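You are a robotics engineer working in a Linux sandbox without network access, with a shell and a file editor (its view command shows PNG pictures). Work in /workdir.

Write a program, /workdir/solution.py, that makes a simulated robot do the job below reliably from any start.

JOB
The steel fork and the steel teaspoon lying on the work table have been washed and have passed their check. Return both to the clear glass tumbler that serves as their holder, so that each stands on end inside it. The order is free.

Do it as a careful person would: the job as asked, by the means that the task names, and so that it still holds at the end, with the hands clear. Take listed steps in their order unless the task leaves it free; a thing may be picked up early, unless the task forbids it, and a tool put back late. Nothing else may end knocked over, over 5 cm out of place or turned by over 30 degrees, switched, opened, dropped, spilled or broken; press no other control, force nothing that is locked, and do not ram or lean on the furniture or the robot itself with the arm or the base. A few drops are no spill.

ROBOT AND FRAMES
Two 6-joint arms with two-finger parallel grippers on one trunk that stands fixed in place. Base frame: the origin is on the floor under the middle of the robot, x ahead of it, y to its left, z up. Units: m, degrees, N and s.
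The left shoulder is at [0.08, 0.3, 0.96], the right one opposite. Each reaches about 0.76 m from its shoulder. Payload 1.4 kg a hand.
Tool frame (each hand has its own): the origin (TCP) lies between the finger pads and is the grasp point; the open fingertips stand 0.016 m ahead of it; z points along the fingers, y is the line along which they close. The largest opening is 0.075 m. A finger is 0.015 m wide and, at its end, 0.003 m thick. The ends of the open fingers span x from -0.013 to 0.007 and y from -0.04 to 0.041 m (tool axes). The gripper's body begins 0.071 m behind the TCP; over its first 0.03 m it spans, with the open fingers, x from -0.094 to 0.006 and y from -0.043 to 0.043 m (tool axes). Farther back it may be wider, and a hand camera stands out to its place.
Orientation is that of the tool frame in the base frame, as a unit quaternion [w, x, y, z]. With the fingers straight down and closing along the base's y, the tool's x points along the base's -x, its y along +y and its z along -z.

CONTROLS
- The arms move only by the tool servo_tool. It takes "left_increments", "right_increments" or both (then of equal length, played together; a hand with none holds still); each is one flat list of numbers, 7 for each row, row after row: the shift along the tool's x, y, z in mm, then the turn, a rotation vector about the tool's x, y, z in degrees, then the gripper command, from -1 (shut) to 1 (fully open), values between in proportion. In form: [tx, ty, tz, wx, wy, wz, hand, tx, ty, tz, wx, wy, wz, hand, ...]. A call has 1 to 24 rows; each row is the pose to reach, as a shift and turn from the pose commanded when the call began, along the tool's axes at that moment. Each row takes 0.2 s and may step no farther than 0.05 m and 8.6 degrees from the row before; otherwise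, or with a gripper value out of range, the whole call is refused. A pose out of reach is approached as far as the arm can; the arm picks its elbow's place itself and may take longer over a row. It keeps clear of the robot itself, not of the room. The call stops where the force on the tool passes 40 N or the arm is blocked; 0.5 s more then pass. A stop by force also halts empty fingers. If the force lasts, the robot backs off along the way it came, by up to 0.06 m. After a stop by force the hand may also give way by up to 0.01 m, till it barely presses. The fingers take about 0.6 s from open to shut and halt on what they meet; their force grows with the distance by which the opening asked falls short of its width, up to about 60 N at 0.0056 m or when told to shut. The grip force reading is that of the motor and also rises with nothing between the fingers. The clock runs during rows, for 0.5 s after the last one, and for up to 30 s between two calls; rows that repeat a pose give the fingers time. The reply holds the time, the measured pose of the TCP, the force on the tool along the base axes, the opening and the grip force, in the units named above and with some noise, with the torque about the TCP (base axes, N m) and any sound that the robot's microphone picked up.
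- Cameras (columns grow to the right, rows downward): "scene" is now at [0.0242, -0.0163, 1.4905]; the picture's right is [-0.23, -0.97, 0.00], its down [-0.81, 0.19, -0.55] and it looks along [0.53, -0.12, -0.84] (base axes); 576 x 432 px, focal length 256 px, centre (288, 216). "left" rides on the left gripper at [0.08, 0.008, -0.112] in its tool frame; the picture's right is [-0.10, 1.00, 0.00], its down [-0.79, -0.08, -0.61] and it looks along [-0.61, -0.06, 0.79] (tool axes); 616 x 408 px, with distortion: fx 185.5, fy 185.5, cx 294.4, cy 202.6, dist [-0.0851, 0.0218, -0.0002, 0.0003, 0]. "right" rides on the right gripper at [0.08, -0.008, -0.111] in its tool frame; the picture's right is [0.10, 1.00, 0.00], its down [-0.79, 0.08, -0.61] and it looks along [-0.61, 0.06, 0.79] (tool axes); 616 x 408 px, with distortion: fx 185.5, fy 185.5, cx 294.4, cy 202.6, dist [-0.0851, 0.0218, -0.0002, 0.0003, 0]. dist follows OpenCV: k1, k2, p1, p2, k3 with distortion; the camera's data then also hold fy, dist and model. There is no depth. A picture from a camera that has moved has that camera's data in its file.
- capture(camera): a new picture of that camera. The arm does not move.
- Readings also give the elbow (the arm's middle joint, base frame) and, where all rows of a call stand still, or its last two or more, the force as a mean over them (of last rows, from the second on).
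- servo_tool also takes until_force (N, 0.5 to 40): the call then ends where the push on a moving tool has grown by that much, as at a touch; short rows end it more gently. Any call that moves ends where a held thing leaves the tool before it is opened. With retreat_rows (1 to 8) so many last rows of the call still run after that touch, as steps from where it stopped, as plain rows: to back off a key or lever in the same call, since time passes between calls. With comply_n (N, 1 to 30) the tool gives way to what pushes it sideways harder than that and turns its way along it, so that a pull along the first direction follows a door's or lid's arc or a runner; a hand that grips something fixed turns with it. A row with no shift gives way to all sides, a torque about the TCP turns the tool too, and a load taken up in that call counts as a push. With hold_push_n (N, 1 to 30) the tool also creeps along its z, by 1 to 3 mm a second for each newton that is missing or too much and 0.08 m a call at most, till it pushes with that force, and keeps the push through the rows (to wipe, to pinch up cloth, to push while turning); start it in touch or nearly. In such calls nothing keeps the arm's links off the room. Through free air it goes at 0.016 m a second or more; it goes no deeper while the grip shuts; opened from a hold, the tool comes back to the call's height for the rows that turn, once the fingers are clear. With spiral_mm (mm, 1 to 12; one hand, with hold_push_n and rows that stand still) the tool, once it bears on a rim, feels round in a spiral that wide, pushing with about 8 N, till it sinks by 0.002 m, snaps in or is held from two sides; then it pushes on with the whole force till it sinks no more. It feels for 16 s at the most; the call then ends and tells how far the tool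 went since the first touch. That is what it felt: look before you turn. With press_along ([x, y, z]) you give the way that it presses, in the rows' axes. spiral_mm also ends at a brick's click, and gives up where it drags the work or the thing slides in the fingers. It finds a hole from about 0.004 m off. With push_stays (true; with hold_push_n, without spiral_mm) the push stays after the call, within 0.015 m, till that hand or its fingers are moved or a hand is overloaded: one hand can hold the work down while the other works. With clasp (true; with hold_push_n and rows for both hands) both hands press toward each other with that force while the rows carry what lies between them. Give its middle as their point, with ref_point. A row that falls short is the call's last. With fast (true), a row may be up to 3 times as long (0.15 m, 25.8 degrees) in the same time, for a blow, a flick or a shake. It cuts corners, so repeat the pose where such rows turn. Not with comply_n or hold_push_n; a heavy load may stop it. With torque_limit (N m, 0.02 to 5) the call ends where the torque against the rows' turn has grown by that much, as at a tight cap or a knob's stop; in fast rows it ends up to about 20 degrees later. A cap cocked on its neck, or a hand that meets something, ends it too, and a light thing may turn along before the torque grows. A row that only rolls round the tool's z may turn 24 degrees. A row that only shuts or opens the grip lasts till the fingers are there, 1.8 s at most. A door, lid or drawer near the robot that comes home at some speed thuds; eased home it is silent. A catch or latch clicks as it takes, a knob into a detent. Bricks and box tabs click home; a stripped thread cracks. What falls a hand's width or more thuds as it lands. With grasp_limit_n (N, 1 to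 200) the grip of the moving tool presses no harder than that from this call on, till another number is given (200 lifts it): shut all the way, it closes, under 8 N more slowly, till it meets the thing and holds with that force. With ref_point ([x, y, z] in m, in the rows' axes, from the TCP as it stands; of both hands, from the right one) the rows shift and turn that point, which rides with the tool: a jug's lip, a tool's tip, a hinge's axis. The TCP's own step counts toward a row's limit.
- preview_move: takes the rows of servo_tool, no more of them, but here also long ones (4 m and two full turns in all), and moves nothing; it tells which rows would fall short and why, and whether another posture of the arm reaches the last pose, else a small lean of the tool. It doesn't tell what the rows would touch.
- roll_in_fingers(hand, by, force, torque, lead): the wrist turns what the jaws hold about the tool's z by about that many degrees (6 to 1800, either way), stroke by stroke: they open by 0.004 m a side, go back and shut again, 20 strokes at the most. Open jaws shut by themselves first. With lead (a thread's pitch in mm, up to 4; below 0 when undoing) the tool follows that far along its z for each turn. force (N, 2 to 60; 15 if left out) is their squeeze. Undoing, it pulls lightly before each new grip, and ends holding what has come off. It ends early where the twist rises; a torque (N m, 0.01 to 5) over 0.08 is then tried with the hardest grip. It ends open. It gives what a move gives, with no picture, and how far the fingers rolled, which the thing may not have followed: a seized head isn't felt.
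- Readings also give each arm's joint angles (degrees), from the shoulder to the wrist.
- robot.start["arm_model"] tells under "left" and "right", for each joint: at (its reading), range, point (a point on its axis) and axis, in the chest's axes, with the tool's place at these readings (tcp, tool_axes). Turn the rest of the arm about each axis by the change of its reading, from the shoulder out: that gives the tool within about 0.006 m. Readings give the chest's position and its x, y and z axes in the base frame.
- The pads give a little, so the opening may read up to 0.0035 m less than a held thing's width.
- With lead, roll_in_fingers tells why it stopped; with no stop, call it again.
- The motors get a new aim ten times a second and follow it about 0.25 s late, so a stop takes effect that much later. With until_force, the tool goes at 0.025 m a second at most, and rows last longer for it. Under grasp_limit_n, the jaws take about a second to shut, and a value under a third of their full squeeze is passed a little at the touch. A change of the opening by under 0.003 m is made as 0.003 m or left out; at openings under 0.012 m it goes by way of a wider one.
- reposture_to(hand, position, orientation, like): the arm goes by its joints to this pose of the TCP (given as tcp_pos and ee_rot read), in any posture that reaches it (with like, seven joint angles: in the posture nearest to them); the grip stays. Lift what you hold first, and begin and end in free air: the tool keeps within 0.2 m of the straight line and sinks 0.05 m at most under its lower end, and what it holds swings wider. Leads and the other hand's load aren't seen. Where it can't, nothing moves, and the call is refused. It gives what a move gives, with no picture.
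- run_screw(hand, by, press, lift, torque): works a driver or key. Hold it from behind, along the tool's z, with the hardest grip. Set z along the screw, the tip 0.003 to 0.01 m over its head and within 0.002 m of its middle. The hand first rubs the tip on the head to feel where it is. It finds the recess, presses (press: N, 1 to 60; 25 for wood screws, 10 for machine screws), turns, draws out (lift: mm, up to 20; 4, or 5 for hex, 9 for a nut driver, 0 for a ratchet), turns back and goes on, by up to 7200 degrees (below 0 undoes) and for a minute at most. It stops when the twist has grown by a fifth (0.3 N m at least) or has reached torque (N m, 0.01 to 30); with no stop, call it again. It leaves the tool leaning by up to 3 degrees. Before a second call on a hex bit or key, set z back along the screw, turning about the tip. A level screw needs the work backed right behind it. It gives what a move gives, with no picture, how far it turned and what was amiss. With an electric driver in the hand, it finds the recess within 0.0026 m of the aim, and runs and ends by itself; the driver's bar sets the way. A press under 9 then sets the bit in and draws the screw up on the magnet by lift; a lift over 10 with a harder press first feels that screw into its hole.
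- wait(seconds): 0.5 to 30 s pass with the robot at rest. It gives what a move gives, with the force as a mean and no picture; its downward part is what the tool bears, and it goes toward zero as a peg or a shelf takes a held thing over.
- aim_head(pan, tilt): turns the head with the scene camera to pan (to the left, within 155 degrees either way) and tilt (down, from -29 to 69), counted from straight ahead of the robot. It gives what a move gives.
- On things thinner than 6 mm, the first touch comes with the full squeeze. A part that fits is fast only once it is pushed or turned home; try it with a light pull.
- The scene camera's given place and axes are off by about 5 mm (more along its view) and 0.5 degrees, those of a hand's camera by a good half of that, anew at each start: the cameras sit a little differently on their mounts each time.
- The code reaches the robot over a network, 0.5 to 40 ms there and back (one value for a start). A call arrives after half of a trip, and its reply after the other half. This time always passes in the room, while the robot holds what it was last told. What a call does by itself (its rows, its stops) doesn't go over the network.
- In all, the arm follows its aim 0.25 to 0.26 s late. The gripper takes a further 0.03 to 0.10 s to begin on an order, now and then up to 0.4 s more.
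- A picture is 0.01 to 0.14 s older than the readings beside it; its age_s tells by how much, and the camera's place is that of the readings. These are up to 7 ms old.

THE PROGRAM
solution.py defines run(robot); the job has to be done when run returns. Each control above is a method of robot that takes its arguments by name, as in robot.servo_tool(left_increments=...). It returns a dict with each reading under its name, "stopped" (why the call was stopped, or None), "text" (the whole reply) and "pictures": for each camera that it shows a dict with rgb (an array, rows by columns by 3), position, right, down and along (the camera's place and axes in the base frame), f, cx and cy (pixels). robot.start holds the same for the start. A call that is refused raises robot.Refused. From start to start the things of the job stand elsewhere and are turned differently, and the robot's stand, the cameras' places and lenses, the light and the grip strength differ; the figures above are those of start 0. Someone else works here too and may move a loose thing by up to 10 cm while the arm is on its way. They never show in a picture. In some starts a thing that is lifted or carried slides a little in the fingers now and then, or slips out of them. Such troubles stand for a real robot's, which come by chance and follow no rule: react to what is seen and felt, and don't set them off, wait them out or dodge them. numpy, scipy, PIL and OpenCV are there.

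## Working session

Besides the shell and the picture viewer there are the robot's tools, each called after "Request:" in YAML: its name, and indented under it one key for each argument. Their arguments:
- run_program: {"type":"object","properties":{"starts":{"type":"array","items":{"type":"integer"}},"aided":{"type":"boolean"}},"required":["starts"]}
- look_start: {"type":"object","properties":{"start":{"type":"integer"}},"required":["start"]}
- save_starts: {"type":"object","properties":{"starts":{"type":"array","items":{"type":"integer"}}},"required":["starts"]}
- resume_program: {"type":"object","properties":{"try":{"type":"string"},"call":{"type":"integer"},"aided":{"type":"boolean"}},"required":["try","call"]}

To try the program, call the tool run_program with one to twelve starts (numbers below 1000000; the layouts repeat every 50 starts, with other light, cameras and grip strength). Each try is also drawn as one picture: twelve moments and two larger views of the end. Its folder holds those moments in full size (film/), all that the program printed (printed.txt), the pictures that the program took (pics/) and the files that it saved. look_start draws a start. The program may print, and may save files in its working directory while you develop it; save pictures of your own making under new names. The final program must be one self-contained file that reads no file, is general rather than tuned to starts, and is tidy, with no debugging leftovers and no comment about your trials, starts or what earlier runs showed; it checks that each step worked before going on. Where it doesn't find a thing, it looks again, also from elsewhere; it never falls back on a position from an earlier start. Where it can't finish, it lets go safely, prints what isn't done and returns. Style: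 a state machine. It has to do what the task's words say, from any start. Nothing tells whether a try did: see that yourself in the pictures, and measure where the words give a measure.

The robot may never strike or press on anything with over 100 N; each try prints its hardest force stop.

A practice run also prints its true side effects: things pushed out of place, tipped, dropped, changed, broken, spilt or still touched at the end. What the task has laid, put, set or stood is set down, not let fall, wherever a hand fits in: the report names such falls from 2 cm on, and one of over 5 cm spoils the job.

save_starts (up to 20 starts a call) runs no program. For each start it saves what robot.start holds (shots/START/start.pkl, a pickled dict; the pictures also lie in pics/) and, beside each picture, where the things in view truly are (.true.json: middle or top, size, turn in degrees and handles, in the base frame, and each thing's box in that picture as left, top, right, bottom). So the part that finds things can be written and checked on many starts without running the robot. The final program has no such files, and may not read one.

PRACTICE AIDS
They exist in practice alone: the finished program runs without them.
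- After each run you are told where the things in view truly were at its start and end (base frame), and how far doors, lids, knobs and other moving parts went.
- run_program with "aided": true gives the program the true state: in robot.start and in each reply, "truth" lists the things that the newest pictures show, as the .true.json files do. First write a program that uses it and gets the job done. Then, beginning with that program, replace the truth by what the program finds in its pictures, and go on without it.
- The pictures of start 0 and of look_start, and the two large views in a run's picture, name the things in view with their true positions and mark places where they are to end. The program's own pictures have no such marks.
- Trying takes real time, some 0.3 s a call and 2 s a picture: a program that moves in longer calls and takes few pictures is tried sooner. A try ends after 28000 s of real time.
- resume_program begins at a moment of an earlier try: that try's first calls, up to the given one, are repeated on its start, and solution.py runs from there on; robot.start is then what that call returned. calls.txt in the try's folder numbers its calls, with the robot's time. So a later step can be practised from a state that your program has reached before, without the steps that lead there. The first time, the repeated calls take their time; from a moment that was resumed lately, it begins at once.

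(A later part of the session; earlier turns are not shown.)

```bash
cd /workdir; ls runs | tail -20; cat runs/043_start246/trace.txt | head -120
```

```text
040_start238
040_start239
040_start240
040_start241
040_start242
040_start243
040_start244
040_start245
041_start236
042_start240
043_start236
043_start240
043_start246
043_start247
043_start248
043_start278
043_start286
043_start290
043_start340
043_start390
rise call 0 t 0   
survey call 2 t 4   
    look scene call 6 
      find_rim 0.87 [ 7 -4]
      find_lying teaspoon 0.85 at [ 0.549 -0.157  0.907] hd -150 err [ 7 -5  0] yaw -150.0 tilt 0 z [0.9, 0.914]
      find_lying fork 0.83 at [0.434 0.199 0.911] hd 152 err [ 8 -5  0] yaw 151.0 tilt 0 z [0.9, 0.922]
      find_lying fork 0.83 at [0.434 0.199 0.911] hd 152 err [ 8 -5  0] yaw 151.0 tilt 0 z [0.9, 0.922]
plan call 6 t 13   
      grasp right z [-0.34  0.   -0.94] x [ 0.94  0.   -0.34] st 0.078 awk 0.3 lay (array([ 0.46, -0.18,  0.9 ]), -135) 1.2s
approach call 6 t 13   
    look right call 8 
      find_near teaspoon 0.89 at [ 0.544 -0.149  0.909] hd -150 err [2 3 2] yaw -150.0 tilt 0 z [0.9, 0.914]
pinch call 8 t 21   
    look right call 16 
      find_near teaspoon 0.82 at [ 0.544 -0.148  0.908] hd -149 err [2 4 1] yaw -150.0 tilt 0 z [0.9, 0.914]
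lay call 18 t 38 gap 5.7  
survey call 25 t 50   
    look scene call 28 
      find_rim 0.89 [ 8 -4]
      find_lying teaspoon 0.80 at [ 0.466 -0.188  0.907] hd -136 err [ 7 -5  0] yaw -136.0 tilt 0 z [0.9, 0.914]
      find_lying fork 0.81 at [0.434 0.199 0.911] hd 152 err [ 8 -5  0] yaw 151.0 tilt 0 z [0.9, 0.922]
      find_lying teaspoon 0.80 at [ 0.466 -0.188  0.907] hd -136 err [ 7 -5  0] yaw -136.0 tilt 0 z [0.9, 0.914]
plan call 28 t 55   
      grasp right z [-0.12  0.   -0.99] x [ 0.99  0.   -0.12] st 0.094 awk 0.0 lay None 0.0s
approach call 28 t 55   
    look right call 30 
      find_near teaspoon 0.69 at [ 0.509 -0.163  0.915] hd -133 err [-2  0  8] yaw -136.0 tilt 13 z [0.897, 0.918]
plan call 30 t 62   
      grasp right z [-0.23  0.   -0.97] x [ 0.97  0.   -0.23] st 0.094 awk 0.1 lay None 0.0s
approach call 30 t 62   
    look right call 32 
      find_near teaspoon 0.85 at [ 0.514 -0.16   0.908] hd -134 err [3 3 1] yaw -136.0 tilt 13 z [0.897, 0.918]
plan call 32 t 65   
      grasp right z [-0.23  0.14 -0.96] x [ 0.97  0.03 -0.23] st 0.094 awk 0.3 lay None 0.0s
approach call 32 t 65   
    look right call 34 
      find_near teaspoon 0.83 at [ 0.513 -0.161  0.911] hd -134 err [2 2 4] yaw -136.0 tilt 13 z [0.897, 0.918]
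pinch call 34 t 68   
    look right call 40 
      find_near teaspoon 0.74 at [ 0.512 -0.161  0.909] hd -134 err [1 2 2] yaw -136.0 tilt 13 z [0.897, 0.918]
sight call 42 t 81 gap 2.0  
   !! 43 stopped in row 10 (right hand): the held thing left the tool; the commanded pose is now the measured one None []
  SETBACK Setback('the right hand was stopped: stopped in row 10 (right hand): the held thing left the tool; the commanded pose is now the measured one')
recover call 44 t 84 gap 0.0  
survey call 45 t 86   
    look scene call 49 
      find_rim 0.88 [ 7 -4]
      find_lying teaspoon 0.54 at [0.419 0.207 0.907] hd 158 err [-231  226    0] yaw -141.0 tilt 18 z [0.896, 0.919]
      find_lying fork 0.81 at [0.434 0.199 0.911] hd 152 err [ 8 -5  0] yaw 151.0 tilt 0 z [0.9, 0.922]
      find_lying teaspoon 0.45 at [ 0.654 -0.022  0.907] hd -142 err [ 4 -3  0] yaw -141.0 tilt 18 z [0.896, 0.919]
plan call 49 t 93   
      grasp right z [-0.62  0.46 -0.63] x [ 0.63 -0.18 -0.75] st 0.058 awk 4.3 lay (array([ 0.46, -0.18,  0.9 ]), -135) 3.4s
approach call 49 t 93   
    look right call 52 
      find_near teaspoon 0.57 at [ 0.636 -0.016  0.92 ] hd -145 err [-14   3  13] yaw -141.0 tilt 18 z [0.896, 0.919]
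pinch call 52 t 106   
lay call 60 t 118 gap 1.7  
survey call 65 t 129   
    look scene call 68 
      find_rim 0.87 [ 8 -4]
      find_lying teaspoon 0.83 at [ 0.474 -0.185  0.907] hd -178 err [ 7 -6  0] yaw -178.0 tilt 13 z [0.897, 0.918]
      find_lying fork 0.81 at [0.434 0.199 0.911] hd 152 err [ 8 -5  0] yaw 151.0 tilt 0 z [0.9, 0.922]
      find_lying fork 0.81 at [0.434 0.199 0.911] hd 152 err [ 8 -5  0] yaw 151.0 tilt 0 z [0.9, 0.922]
plan call 68 t 134   
      grasp right z [-0.12  0.   -0.99] x [ 0.99  0.   -0.12] st 0.094 awk 0.0 lay None 0.0s
approach call 68 t 134   
    look right call 70 
      find_near teaspoon 0.81 at [ 0.468 -0.179  0.908] hd -176 err [1 1 1] yaw -178.0 tilt 13 z [0.897, 0.918]
pinch call 70 t 141   
    look right call 78 
      find_near teaspoon 0.67 at [ 0.468 -0.179  0.908] hd -176 err [1 1 1] yaw -178.0 tilt 13 z [0.897, 0.918]
sight call 80 t 156 gap 6.4  
    look right call 82 
      sight_rim 0.77 give [1.3 2.3 1.2] glass [-9 -6]
insert call 82 t 159 gap 6.4 true-model(ahead,left,up) [-5 -3 -1] z [1.02, 1.148] tilt 58 lag 0 cost 0.6
    look scene call 86 true-model(ahead,left,up) [-5  0 -1] z [1.017, 1.159] tilt 78 lag 3
      find_rim 0.82 [ 7 -5]
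      find_rim 0.82 [ 7 -5]
release call 94 t 177 gap 6.4 true-model(ahead,left,up) [-5 -3 -1] z [0.909, 1.05] tilt 78 lag 5 
survey call 97 t 185   
    look scene call 101 
      find_rim 0.82 [ 7 -5]
      find_standing teaspoon 0.60 at [ 0.726 -0.074  0.967] hd -169 err [ 8 -4  0] yaw -168.0 tilt 54 z [0.906, 1.028]
      find_lying teaspoon 0.56 at [0.419 0.207 0.907] hd 158 err [-299  277  -60] yaw -168.0 tilt 54 z [0.906, 1.028]
      find_lying fork 0.81 at [0.434 0.199 0.911] hd 152 err [ 8 -5  0] yaw 151.0 tilt 0 z [0.9, 0.922]
      find_lying teaspoon 0.09 at [ 0.872 -0.222  0.907] hd 153 err [ 154 -152  -60] yaw -168.0 tilt 54 z [0.906, 1.028]
plan call 101 t 192   
      grasp left z [-0.23  0.   -0.97] x [ 0.97  0.   -0.23] st 0.126 awk 0.1 lay None 0.0s
approach call 101 t 192   
    look left call 103 
      find_near fork 0.80 at [0.422 0.203 0.91 ] hd 151 err [-4 -1 -1] yaw 151.0 tilt 0 z [0.9, 0.922]
pinch call 103 t 199   
    look left call 111 
      find_near fork 0.74 at [0.422 0.203 0.911] hd 151 err [-4 -1  0] yaw 151.0 tilt 0 z [0.9, 0.922]
sight call 113 t 212 gap 7.8  
   !! 114 stopped in row 10 (left hand): the held thing left the tool; the commanded pose is now the measured one None []
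  SETBACK Setback('the left hand was stopped: stopped in row 10 (left hand): the held thing left the tool; the commanded pose is now the measured one')
recover call 115 t 216 gap 0.0  
survey call 116 t 218   
    look scene call 119 
      find_rim 0.84 [ 7 -5]
      find_standing teaspoon 0.59 at [ 0.726 -0.074  0.967] hd -170 err [ 8 -4  0] yaw -168.0 tilt 54 z [0.906, 1.028]
      find_lying teaspoon 0.53 at [0.53  0.05  0.907] hd 150 err [-188  120  -60] yaw -168.0 tilt 54 z [0.906, 1.028]
      find_lying fork 0.80 at [0.542 0.042 0.911] hd 144 err [ 8 -4  0] yaw 143.0 tilt 0 z [0.9, 0.922]
      find_lying teaspoon 0.09 at [ 0.874 -0.223  0.907] hd 152 err [ 156 -153  -60] yaw -168.0 tilt 54 z [0.906, 1.028]
plan call 119 t 224   
      grasp left z [-0.5   0.   -0.87] x [ 0.87  0.   -0.5 ] st 0.102 awk 0.7 lay (array([ 0.43, -0.06,  0.9 ]), 105) 1.5s
approach call 119 t 224   
    look left call 122 
      find_near fork 0.83 at [0.531 0.044 0.909] hd 143 err [-3 -2 -2] yaw 143.0 tilt 0 z [0.9, 0.922]
pinch call 122 t 234   
    look left call 130 
      find_near fork 0.74 at [0.532 0.044 0.91 ] hd 144 err [-2 -2 -1] yaw 143.0 tilt 0 z [0.9, 0.922]
lay call 132 t 249 gap 6.4  
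   !! 133 stopped in row 7 (left hand): the held thing left the tool; the commanded pose is now the measured one None []
  SETBACK Setback('the left hand was stopped: stopped in row 7 (left hand): the held thing left the tool; the commanded pose is now the measured one')
recover call 134 t 252 gap 0.0  
survey call 135 t 254   
    look scene call 139 
      find_rim 0.85 [ 7 -4]
```

```bash
cd /workdir; wc -l src/*; cat src/10_head.py; cat src/50_job.py
```

```text
  180 src/10_head.py
  286 src/20_vision.py
  187 src/30_arm.py
  295 src/40_plan.py
  393 src/50_job.py
 1341 total
"""Stand the fork and the teaspoon, heads down, in the glass tumbler.

The head camera surveys the table.  A hand then finds a piece with its own camera, pinches the
handle, turns it upright, takes its bearings on the rim and lowers the piece into the glass.
A piece that lies so that no hand can do this in one go is first laid down in a better place.
Lengths are in metres and angles in radians; a place is the frame of a piece on the table.
"""
import itertools
import math
from dataclasses import dataclass, replace

import cv2
import numpy as np
from scipy.spatial.transform import Rotation

UP = np.array([0.0, 0.0, 1.0])
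DEG = math.pi / 180

TABLE_Z = 0.9
TABLE_THICKNESS = 0.03
GLASS_FLOOR_Z = TABLE_Z + 0.012
RIM_Z = TABLE_Z + 0.092
RIM_RADIUS = 0.0385
BORE_RADIUS = 0.035


@dataclass(frozen=True)
class Shape:
    """A piece of cutlery as it lies; each station is a distance from the tip of its head."""
    name: str
    stations_mm: tuple
    widths_mm: tuple
    heights_mm: tuple
    carry_at: float     # station for carrying it level: near its balance, well off the table
    stand_at: float     # station for standing it up: keeps the fingers above the rim
    bends_mm: tuple = ()    # of its spine to the left, if it lies on an edge

    @property
    def length(self):
        return self.stations_mm[-1] / 1000

    def width(self, station):
        return np.interp(station * 1000, self.stations_mm, self.widths_mm) / 1000

    def height(self, station):
        return np.interp(station * 1000, self.stations_mm, self.heights_mm) / 1000

    def points(self, station, across=0.0):
        """Points in its own frame: origin on the table under its middle, x to the head."""
        station, across = np.broadcast_arrays(station, across)
        if self.bends_mm:
            across = across + np.interp(station * 1000, self.stations_mm, self.bends_mm) / 1000
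        return np.stack([self.length / 2 - station, across, self.height(station)], -1)

    def spine(self, count):
        return self.points(np.linspace(0, self.length, count))

    def outline(self, count=21):
        """Left edge, spine and right edge at evenly spaced stations: (count, 3, 3)."""
        station = np.linspace(0, self.length, count)[:, None]
        return self.points(station, self.width(station) / 2 * [1, 0, -1])

    def turned_over(self):
        """Its shapes when it lies face down, on its left edge and on its right edge."""
        widths, heights = np.array(self.widths_mm), np.array(self.heights_mm)
        share = np.array(self.stations_mm) / self.stations_mm[-1]
        arch = heights[0] + share * (heights[-1] - heights[0]) - heights
        yield replace(self, heights_mm=tuple(arch - arch.min() + 1))
        for side in (1, -1):
            yield replace(self, widths_mm=tuple(1.5 + widths / 4),
                          heights_mm=tuple((widths.max() * (1 - share) + widths[-1] * share) / 2),
                          bends_mm=tuple(side * (heights - 1000 * self.height(self.stand_at))))


SPOON = Shape("teaspoon",
              (0, 5, 12, 25, 35, 45, 51, 60, 90, 107, 120, 133, 140),
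              (6, 16, 24, 29, 26, 13, 5, 4.5, 6.5, 7.5, 8, 8.5, 6),
              (10, 10, 10, 10, 11, 12, 12.5, 11.5, 6.3, 3.2, 1.6, 2, 3),
              carry_at=0.078, stand_at=0.094)
FORK = Shape("fork",
             (0, 15, 33, 45, 52, 60, 70, 80, 100, 120, 140, 170, 195),
             (22, 22, 23, 24, 25, 22, 13, 6, 6.5, 8, 9, 11, 9),
             (21, 9.5, 1.5, 3.5, 5.5, 8.3, 11.6, 12, 9.7, 7.3, 4.3, 1.7, 2.5),
             carry_at=0.102, stand_at=0.126)
PIECES = (SPOON, FORK)      # the short one first, so that no tall handle is in the hand's way


class Setback(Exception):
    """A step did not work out as planned."""


# ---------------------------------------------------------------- geometry

def unit(v):
    v = np.asarray(v, float)
    return v / np.linalg.norm(v, axis=-1, keepdims=True)


def turn(vector):
    """Rotation matrices from rotation vectors, for any leading shape."""
    vector = np.asarray(vector, float)
    return Rotation.from_rotvec(vector.reshape(-1, 3)).as_matrix().reshape(vector.shape + (3,))


def turn_about(axis, angle):
    return turn(np.asarray(angle, float)[..., None] * np.eye(3)["xyz".index(axis)])


def rotation_vector(matrix):
    return Rotation.from_matrix(matrix).as_rotvec()


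def level(azimuth):
    """The horizontal unit vector of this azimuth."""
    azimuth = np.asarray(azimuth, float)
    return np.stack([np.cos(azimuth), np.sin(azimuth), 0 * azimuth], -1)


def azimuth_of(v):
    return np.arctan2(v[..., 1], v[..., 0])


def flat_distance(a, b):
    return np.hypot(a[..., 0] - b[..., 0], a[..., 1] - b[..., 1])


def grid(*axes):
    """All combinations of the values, as one flat array for each axis."""
    return [a.ravel() for a in np.meshgrid(*axes, indexing="ij")]


def spread(half_range, step):
    count = round(half_range / step)
    return np.arange(-count, count + 1) * step


@dataclass
class Pose:
    """A frame, or an array of frames."""
    p: np.ndarray
    R: np.ndarray

    def __getitem__(self, index):
        return Pose(self.p[index], self.R[index])

    def __matmul__(self, other):
        return Pose(self.p + (self.R @ other.p[..., None])[..., 0], self.R @ other.R)

    def inverse(self):
        back = np.swapaxes(self.R, -1, -2)
        return Pose(-(back @ self.p[..., None])[..., 0], back)

    def place(self, points):
        """Points (n, 3) of this frame in the outer frame: (..., n, 3)."""
        return self.p[..., None, :] + points @ np.swapaxes(self.R, -1, -2)

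    def moved(self, shift):
        return Pose(self.p + shift, self.R)

    def toward(self, other, share):
        """The poses at these shares of the straight way to another."""
        share, twist = np.asarray(share)[..., None], rotation_vector(self.R.T @ other.R)
        return Pose(self.p + share * (other.p - self.p), self.R @ turn(share * twist))


IDENTITY = Pose(np.zeros(3), np.eye(3))


def lying(x, y, heading):
    """The frame of a piece that lies on the table."""
    x, y, heading = np.broadcast_arrays(x, y, heading)
    return Pose(np.stack([x, y, np.full(x.shape, TABLE_Z)], -1), turn_about("z", heading))


def aimed(azimuth, pitch, roll=0.0):
    """Tool axes that point along an azimuth, pitched down, with the hand's camera below."""
    return (turn_about("z", azimuth) @ turn_about("y", math.pi / 2 + np.asarray(pitch))
            @ turn_about("z", roll))


# ---------------------------------------------------------------- the job

WORK_CENTRE = np.array([0.57, 0.0, TABLE_Z])    # middle of the area that the hands can reach
WORK_SPOTS = table_spots(WORK_CENTRE, 0.3, 0.48, 0.003)
GLASS_SPOTS = table_spots(WORK_CENTRE + [0.08, 0, 0], 0.3, 0.45, 0.003)

# The least scores at which a fit is believed.
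RIM_SEEN, RIM_SIGHTED, RIM_SURE = 0.45, 0.35, 0.55
LYING_SEEN, LYING_SURE = 0.42, 0.52
CLOSE_SEEN, CLOSE_SURE = 0.4, 0.55
STANDING_SEEN, STANDING_SURE = 0.13, 0.35

SCOUT_VIEWS = ((0.34, 33 * DEG), (0.42, 45 * DEG))      # distance and elevation
SIGHT_VIEWS = DEG * np.array([(32, 4, 26), (36, 14, 26), (32, 8, -26)])     # see plan_vantage
TRAVEL_PACE = 0.03
GRIP_FORCE = 30
EMPTY_GAP = 0.0005
RELEASE_OPENING = 0.024
BLOCKED_LAG = 0.024         # more than the joints' friction accounts for
DEEP_ENOUGH = 0.034         # from this height a head that rests on the other piece slides home
TIGHT_INSERTION = 8         # cost above which another grasp is worth the trouble
MAX_ATTEMPTS = 24           # at each piece
MAX_SETBACKS = 60


class Job:
    """The state machine: each state does one step, checks it, and returns the next state."""

    def __init__(self, robot):
        self.robot = robot
        self.hands = [Hand(robot, "left"), Hand(robot, "right")]
        self.tabletop = None
        self.glass = None           # middle of its rim
        self.glass_in_scene = None  # the same as the head camera has it
        self.places = {}            # of the pieces seen on the table
        self.in_glass = {}          # pose, relative to the rim, of each piece let go in the glass
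        self.standing = set()       # pieces seen standing in the glass
        self.scouted = set()        # pieces that the hands' cameras have already looked for
        self.misses = []            # shapes and places at which a close look found nothing
        self.attempts = dict.fromkeys(PIECES, 0)
        self.fruitless = []         # grasps begun since a piece was last laid or stood
        self.caution = 1            # grows each time the glass proves farther off than it seemed
        self.shape = self.grasp = self.lay_place = self.hold = self.insertion = None
        self.picked_from = None     # the tool's pose when it took hold
        self.way_out = []           # poses that lead the working hand back into free air

    def run(self):
        state, setbacks = self.rise, 0
        while state:
            try:
                state = state()
            except (Setback, self.robot.Refused) as trouble:
                print(f"Setback in step '{state.__name__}': {trouble}")
                setbacks += 1
                if setbacks < MAX_SETBACKS:
                    state = self.recover
                else:
                    state = self.give_up if setbacks == MAX_SETBACKS else self.report

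    # ---- helpers

    @property
    def hand(self):
        return self.grasp.hand

    def look(self, camera):
        return View(self.robot.capture(camera=camera)["pictures"][camera])

    def hand_view(self, hand):
        view = self.look(hand.name)
        view.hide_gripper(hand)
        return view

    def spines_in_glass(self):
        return [pose.place(shape.spine(24)) for shape, pose in self.in_glass.items()]

    def obstacles(self):
        lines = [place.place(shape.spine(15)) for shape, place in self.places.items()
                 if shape is not self.shape]
        if self.glass is not None:
            lines += [self.glass + spine for spine in self.spines_in_glass()]
        return Obstacles(self.glass, [row for line in lines for row in spheres_around(line, 0.013)])

    def travel(self, hand, joints, pace=TRAVEL_PACE):
        load = self.hold.spheres() if self.hold and self.hold.hand is hand else None
        hand.follow(find_path(hand, joints, self.obstacles(), load), pace)

    def travel_to(self, hand, pose, pace=TRAVEL_PACE):
        self.travel(hand, hand.joints_for(pose)[0], pace)

    def park(self, hand):
        if np.linalg.norm(hand.pose.p - hand.forward(hand.parked).p) > 0.03:
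            self.travel(hand, hand.parked)

    def back_out(self):
        while self.way_out:
            self.hand.glide(self.way_out.pop(), pace=0.01)

    def look_closely(self, place, height_felt=False):
        """Where the working hand's camera sees the piece that is expected at this place."""
        tabletop = Tabletop(self.hand_view(self.hand), place.p, 0.06)
        fits = [tabletop.find_near(self.shape, place, height_felt)]
        if fits[0][1] < CLOSE_SURE:
            fits += [tabletop.find_near(shape, place, height_felt)
                     for shape in self.shape.turned_over()]
        seen, score = max(fits, key=lambda fit: fit[1])
        if score < CLOSE_SEEN:
            self.misses.append((self.shape, place))
            raise Setback(f"the {self.shape.name} is not where it was seen")
        if score > CLOSE_SURE:
            self.misses = []
        return lying(*seen.p[:2], azimuth_of(seen.R[:, 0]))

    def put_down(self, tool):
        """Set the held piece on the table with the tool at this pose, and let go."""
        self.travel_to(self.hand, tool.moved(HOVER * UP))
        self.way_out = [tool.moved(HOVER * UP)]
        self.hand.touch_down(tool, push=0.006)
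        self.hold = None
        self.hand.set_opening(RELEASE_OPENING)
        self.back_out()

    def glass_has_moved(self):
        """Look whether the rim now shows clearly somewhere else, and if so note that."""
        view = self.look("scene")
        _, here = find_rim(view, table_spots(self.glass_in_scene, 0.003, 0.003, 0.003))
        rim, score = find_rim(view, table_spots(self.glass_in_scene, 0.15, 0.15, 0.003))
        moved = score > max(RIM_SEEN, here + 0.2)
        if moved:
            self.glass = self.glass_in_scene = rim
        return moved

    def recognise(self, shapes, find, tabletop, least):
        """The poses of those shapes that `find` sees; the better fit has first claim."""
        found, shapes = {}, list(shapes)
        while shapes:
            fits = [(*find(shape), shape) for shape in shapes]
            pose, score, shape = max(fits, key=lambda fit: fit[1] - least(fit[2]))
            if score < least(shape):
                break
            found[shape] = pose
            tabletop.explain(shape, pose)
            shapes.remove(shape)
        return found

    def study(self, tabletop, glass):
        """Note which pieces a picture shows standing in the glass, and which lie on the table."""
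        def find_standing(shape):
            return tabletop.find_standing(shape, glass, self.in_glass.get(shape))

        def note_standing(shapes, least):
            found = self.recognise(shapes, find_standing, tabletop, lambda shape: least)
            for shape, pose in found.items():
                self.in_glass[shape] = pose.moved(-glass)
                self.standing.add(shape)

        note_standing(self.in_glass, STANDING_SEEN)
        tabletop.leave_out(glass)
        for shape, place in self.misses:
            if sum(flat_distance(place.p, other.p) < 0.015 for _, other in self.misses) > 2:
                tabletop.explain(shape, place)
        lying_pieces = self.recognise(
            PIECES, lambda shape: tabletop.find_lying(shape, WORK_SPOTS), tabletop,
            lambda shape: LYING_SURE if shape in self.in_glass else LYING_SEEN)
        for shape, place in lying_pieces.items():
            self.places.setdefault(shape, place)
            self.in_glass.pop(shape, None)
            self.standing.discard(shape)
        note_standing(set(self.unseen()) - set(self.in_glass), STANDING_SURE)

    def unseen(self):
        return [shape for shape in PIECES if shape not in {*self.places, *self.standing}]

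    # ---- states

    def rise(self):
        """Lift hands that hang below the table top."""
        for hand in self.hands:
            lack = TABLE_Z + 0.09 - hand.pose.p[2]
            if lack > 0.02:
                hand.glide(hand.commanded.moved([-0.01, 0, lack]), pace=0.02)
        return self.survey

    def survey(self):
        """Take the hands aside and find the glass and the pieces with the head camera."""
        for hand in self.hands:
            self.park(hand)
        self.glass, self.shape, self.places = None, None, {}
        for pan, tilt in ((0, 48), (0, 58), (20, 45), (-20, 45)):
            self.robot.aim_head(pan=pan, tilt=tilt)
            view = self.look("scene")
            rim, score = find_rim(view, GLASS_SPOTS)
            if score > RIM_SEEN:
                self.glass = self.glass_in_scene = rim
                self.tabletop = Tabletop(view, WORK_CENTRE, 0.15)
                self.study(self.tabletop, rim)
                break
        if self.glass is None or not self.scouted.issuperset(self.unseen()):
            return self.scout
        return self.plan

    def scout(self):
        """Look with the hands' cameras, from the sides, for what the head camera did not show."""
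        self.scouted.update(self.unseen())
        for (distance, elevation), hand in itertools.product(SCOUT_VIEWS, self.hands):
            target = WORK_CENTRE + [0.08, 0, 0.09] if self.glass is None else self.glass
            hand.opening = FULL_OPENING
            self.travel_to(hand, plan_vantage(hand, target, distance, elevation, 14 * DEG, 0.0))
            view = self.hand_view(hand)
            guess = find_rim(view, GLASS_SPOTS)[0] if self.glass is None else self.glass
            give, rim, score = sight_rim(view, hand.pose, guess)
            if score > RIM_SIGHTED:
                view.pose = hand.pose @ give @ hand.pose.inverse() @ view.pose
                tabletop = Tabletop(view, rim, 0.2)
                if self.glass is None:
                    self.glass = self.glass_in_scene = rim
                    self.tabletop = tabletop
                self.study(tabletop, rim)
            self.park(hand)
            if self.glass is not None and not self.unseen():
                break
        return self.plan

    def plan(self):
        """Choose the next piece, the grasp, and whether the piece has to be laid better first."""
        waiting = [shape for shape in PIECES
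                   if shape in self.places and self.attempts[shape] < MAX_ATTEMPTS]
        if not waiting:
            look_again = self.misses and self.unseen()
            self.misses = []
            return self.survey if look_again else self.finish
        self.shape = shape = waiting[0]
        self.attempts[shape] += 1
        self.scouted.discard(shape)
        obstacles = self.obstacles()
        places = lying(*grid(np.arange(0.34, 0.66, 0.03), spread(0.39, 0.03),
                             np.arange(0, 360, 15) * DEG))
        points = places.place(shape.spine(7))
        free = ((self.tabletop.room(points).min(-1) > 0.045)
                & (obstacles.off_things(points, 0) > 0.04))
        finals = [entry for hand in self.hands for entry in stand_grasps(
            hand, shape, self.glass, self.spines_in_glass(), 0.012 * self.caution - 0.006)]
        if not finals:
            raise Setback("the glass is out of reach")
        choice = plan_grasp(finals, self.hands, shape, self.places[shape], places[free], obstacles,
                            self.fruitless)
        if choice is None:
            self.attempts[shape] += MAX_ATTEMPTS // 4
            raise Setback(f"no hand can get at the {shape.name}")
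        self.grasp, self.lay_place = choice
        self.fruitless.append(self.grasp)
        return self.approach

    def approach(self):
        """Hover over the piece and find it again with the hand's camera."""
        for hand in self.hands:
            if hand is not self.hand:
                self.park(hand)
        expected = self.places[self.shape]
        self.hand.opening = GRASP_OPENING
        self.travel_to(self.hand, (expected @ self.grasp.tool).moved(HOVER * UP))
        self.places[self.shape] = place = self.look_closely(expected)
        as_planned = (flat_distance(place.p, expected.p) < 0.035
                      and place.R[:, 0] @ expected.R[:, 0] > math.cos(12 * DEG)
                      and self.grasp.cost(place[None], self.obstacles(), 0.0)[0] < np.inf)
        return self.pinch if as_planned else self.plan

    def pinch(self):
        """Set the fingertips on the table astride the handle, close them and lift."""
        hand, grasp, place = self.hand, self.grasp, self.places[self.shape]
        slack = 0.005 if self.lay_place is None else 0.009
        for tries_left in (2, 1, 0):
            goal = place @ grasp.tool
            self.way_out = [goal.moved(HOVER * UP)]
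            hand.settle(self.way_out[0])
            hand.touch_down(goal.moved(grasp.open_dip * UP), push=0.004)
            hand.glide(hand.commanded.moved((hand.lag - 0.0025) * UP))
            if not grasp.sees_edge_on:
                felt_height = hand.pose.p[2] - goal.p[2] - grasp.open_dip
                place = self.look_closely(hand.seeming(place, felt_height), height_felt=True)
            along, across, _ = (hand.pose.p - (place @ grasp.tool).p) @ place.R
            if max(abs(along), abs(across)) < slack * (1 if tries_left else 1.6):
                break
            if not tries_left or grasp.cost(place[None], self.obstacles(), 0.0)[0] == np.inf:
                self.places[self.shape] = place
                self.back_out()
                return self.plan
            self.back_out()

        sink = 2.3 * grasp.open_dip     # enough to overcome the joints' friction
        hand.set_opening(0.0, rows=5, sink=sink, grasp_limit_n=GRIP_FORCE)
        self.picked_from = goal
        self.hold = Hold(hand, self.shape, grasp.station - along,
                         grasp.tool.moved([along, 0, 0]).inverse(), IDENTITY)
        self.back_out()
        if hand.gap < EMPTY_GAP:
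            raise Setback(f"the {self.shape.name} is not in the fingers")
        return self.sight if self.lay_place is None else self.lay

    def lay(self):
        """Lay the piece where it can be taken for standing up."""
        self.put_down(self.lay_place @ self.hold.piece.inverse())
        self.fruitless = []
        return self.survey

    def sight(self):
        """Find the rim with the holding hand's camera, which shares the fingers' errors."""
        hand, fits = self.hand, []
        for elevation, above, outward in SIGHT_VIEWS:
            self.travel_to(hand, plan_vantage(hand, self.glass, 0.225, elevation, above,
                                              outward * hand.side))
            fits.append(sight_rim(self.hand_view(hand), hand.pose, self.glass))
            if fits[-1][2] > RIM_SURE:
                break
            if self.glass_has_moved():
                return self.sight
        give, rim, score = max(fits, key=lambda fit: fit[2])
        if score < RIM_SIGHTED:
            raise Setback("the hand's camera does not show the rim")
        self.hold.give, self.glass = give, rim
        self.insertion = plan_insertion(self.hold, rim, self.spines_in_glass())
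        if self.insertion is None or self.insertion.cost > TIGHT_INSERTION * self.caution:
            self.caution += 1
            raise Setback(f"the {self.shape.name} cannot be stood in the glass from this grasp")
        return self.insert

    def insert(self):
        """Lower the head through the middle of the mouth and down to the glass's floor."""
        hand, insertion = self.hand, self.insertion
        self.travel_to(hand, insertion.above, TRAVEL_PACE / 2)
        hand.settle(insertion.above)
        if self.glass_has_moved():
            return self.sight
        for pose in insertion.steps():
            self.way_out.append(hand.commanded)
            hand.steer(pose, pace=0.008)
            if hand.lag > BLOCKED_LAG:
                break
        if hand.lag > BLOCKED_LAG / 2:
            hand.glide(hand.commanded.toward(hand.pose, 1 - BLOCKED_LAG / 3 / hand.lag))
        tip = hand.pose.place(self.hold.points(self.shape.spine(1)))[0]
        if tip[2] - GLASS_FLOOR_Z > DEEP_ENOUGH:
            raise Setback(f"the {self.shape.name} met something on its way down")
        if hand.gap < EMPTY_GAP:
            raise Setback(f"the {self.shape.name} is no longer in the fingers")
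        return self.release

    def release(self):
        """Let go, and draw the fingers off the handle."""
        hand, hold = self.hand, self.hold
        self.in_glass[self.shape] = (hand.pose @ hold.frame).moved(-self.glass)
        self.hold, self.fruitless = None, []
        self.way_out = [hand.drawn_back(up=0.06, back=0.12), hand.drawn_back(up=0.015, back=0.016)]
        hand.set_opening(RELEASE_OPENING)
        self.back_out()
        return self.survey

    def recover(self):
        """Bring the hand back into free air, and what it still holds back onto the table."""
        if self.grasp is None:
            return self.rise
        if self.hand.gap < EMPTY_GAP:
            self.hold = None
        if self.hold is None and self.hand.opening < RELEASE_OPENING:
            self.hand.set_opening(RELEASE_OPENING)
        if self.hold and not self.way_out:      # the piece may hang lower than the rim
            self.way_out = [self.hand.drawn_back(up=0.05, back=0.015)]
        self.back_out()
        if self.hold:
            self.put_down(self.picked_from)
        return self.survey

    def give_up(self):
        self.recover()
        return self.finish

    def finish(self):
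        for hand in self.hands:
            self.park(hand)
        return self.report

    def report(self):
        for shape in PIECES:
            if shape in self.standing:
                print(f"The {shape.name} stands in the glass.")
            elif shape in self.in_glass:
                print(f"Not confirmed: the {shape.name} was put in the glass but is not seen.")
            else:
                print(f"Not done: the {shape.name} is not in the glass.")


def run(robot):
    Job(robot).run()
```

```bash
cd /workdir; sed -n 120,220p runs/043_start246/trace.txt; ls runs/043_start246; cat runs/043_start246/printed.txt | tail -20
```

```text
      find_rim 0.85 [ 7 -4]
      find_standing teaspoon 0.60 at [ 0.726 -0.074  0.967] hd -168 err [ 8 -4  0] yaw -168.0 tilt 54 z [0.906, 1.028]
      find_lying teaspoon 0.53 at [ 0.548 -0.038  0.907] hd 127 err [-169   32  -60] yaw -168.0 tilt 54 z [0.906, 1.028]
      find_lying fork 0.79 at [ 0.533 -0.015  0.911] hd 127 err [ 7 -5  0] yaw 126.0 tilt 0 z [0.9, 0.922]
      find_lying teaspoon 0.09 at [ 0.875 -0.223  0.907] hd 151 err [ 157 -153  -60] yaw -168.0 tilt 54 z [0.906, 1.028]
plan call 139 t 262   
      grasp left z [-0.5  -0.15 -0.85] x [ 0.87 -0.09 -0.49] st 0.102 awk 1.0 lay (array([ 0.43, -0.09,  0.9 ]), 105) 1.5s
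approach call 139 t 262   
    look left call 142 
      find_near fork 0.86 at [ 0.524 -0.013  0.907] hd 127 err [-2 -2 -4] yaw 126.0 tilt 0 z [0.9, 0.922]
pinch call 142 t 272   
    look left call 150 
      find_near fork 0.82 at [ 0.524 -0.011  0.909] hd 127 err [-2  0 -2] yaw 126.0 tilt 0 z [0.9, 0.922]
lay call 152 t 287 gap 6.3  
survey call 159 t 298   
    look scene call 163 
      find_rim 0.84 [ 7 -5]
      find_standing teaspoon 0.59 at [ 0.726 -0.074  0.968] hd -167 err [ 8 -4  1] yaw -168.0 tilt 54 z [0.906, 1.028]
      find_lying teaspoon 0.44 at [ 0.435 -0.069  0.907] hd -87 err [-283    1  -60] yaw -168.0 tilt 54 z [0.906, 1.028]
      find_lying fork 0.72 at [ 0.44  -0.093  0.911] hd 106 err [ 7 -4  0] yaw 106.0 tilt 0 z [0.9, 0.922]
      find_lying teaspoon 0.09 at [ 0.874 -0.223  0.907] hd 152 err [ 156 -153  -60] yaw -168.0 tilt 54 z [0.906, 1.028]
plan call 163 t 307   
      grasp right z [-0.12  0.   -0.99] x [ 0.99  0.   -0.12] st 0.126 awk 0.0 lay None 0.0s
approach call 163 t 307   
    look right call 165 
      find_near fork 0.74 at [ 0.434 -0.088  0.907] hd 107 err [ 1  1 -4] yaw 106.0 tilt 0 z [0.9, 0.922]
pinch call 165 t 313   
    look right call 171 
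      find_near fork 0.80 at [ 0.433 -0.085  0.911] hd 107 err [0 4 0] yaw 106.0 tilt 0 z [0.9, 0.922]
sight call 173 t 325 gap 8.5  
    look right call 175 
      sight_rim 0.78 give [1.5 2.1 1.8] glass [-9 -6]
insert call 175 t 330 gap 8.5 true-model(ahead,left,up) [-6 -5  0] z [0.986, 1.157] tilt 54 lag -8 cost 1.4
    look scene call 179 true-model(ahead,left,up) [-5 -2 -1] z [1.016, 1.212] tilt 81 lag -7
      find_rim 0.81 [ 7 -3]
      find_rim 0.81 [ 7 -3]
release call 188 t 347 gap 8.3 true-model(ahead,left,up) [-9 -4  2] z [0.929, 1.125] tilt 77 lag 9 
survey call 191 t 355   
    look scene call 194 
      find_rim 0.74 [ 8 -4]
      find_standing teaspoon 0.34 at [ 0.733 -0.063  0.971] hd 159 err [ 7 -4 -1] yaw 163.0 tilt 66 z [0.905, 1.039]
      find_standing fork 0.51 at [ 0.747 -0.068  1.009] hd -76 err [13  4 13] yaw -167.0 tilt 64 z [0.903, 1.089]
      find_standing teaspoon 0.06 at [ 0.733 -0.061  0.972] hd 162 err [ 7 -2  0] yaw 163.0 tilt 66 z [0.905, 1.039]
      find_lying teaspoon 0.10 at [ 0.875 -0.223  0.907] hd 152 err [ 149 -164  -65] yaw 163.0 tilt 66 z [0.905, 1.039]
      find_lying fork 0.03 at [0.617 0.226 0.911] hd -84 err [-117  298  -85] yaw -167.0 tilt 64 z [0.903, 1.089]
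plan call 194 t 361   
finish call 194 t 361   
report call 194 t 361   
END 194 361.0 [('fork', array([29, -1,  4]), [0.903, 1.089], 64), ('teaspoon', array([ 21,  12, -20]), [0.905, 1.039], 66)]
calls.txt
calls_log.txt
film
film.png
log.pkl
pics
printed.txt
solution.py
trace.txt
Setback in step 'sight': the right hand was stopped: stopped in row 10 (right hand): the held thing left the tool; the commanded pose is now the measured one
Setback in step 'sight': the left hand was stopped: stopped in row 10 (left hand): the held thing left the tool; the commanded pose is now the measured one
Setback in step 'lay': the left hand was stopped: stopped in row 7 (left hand): the held thing left the tool; the commanded pose is now the measured one
The teaspoon stands in the glass.
The fork stands in the glass.
```

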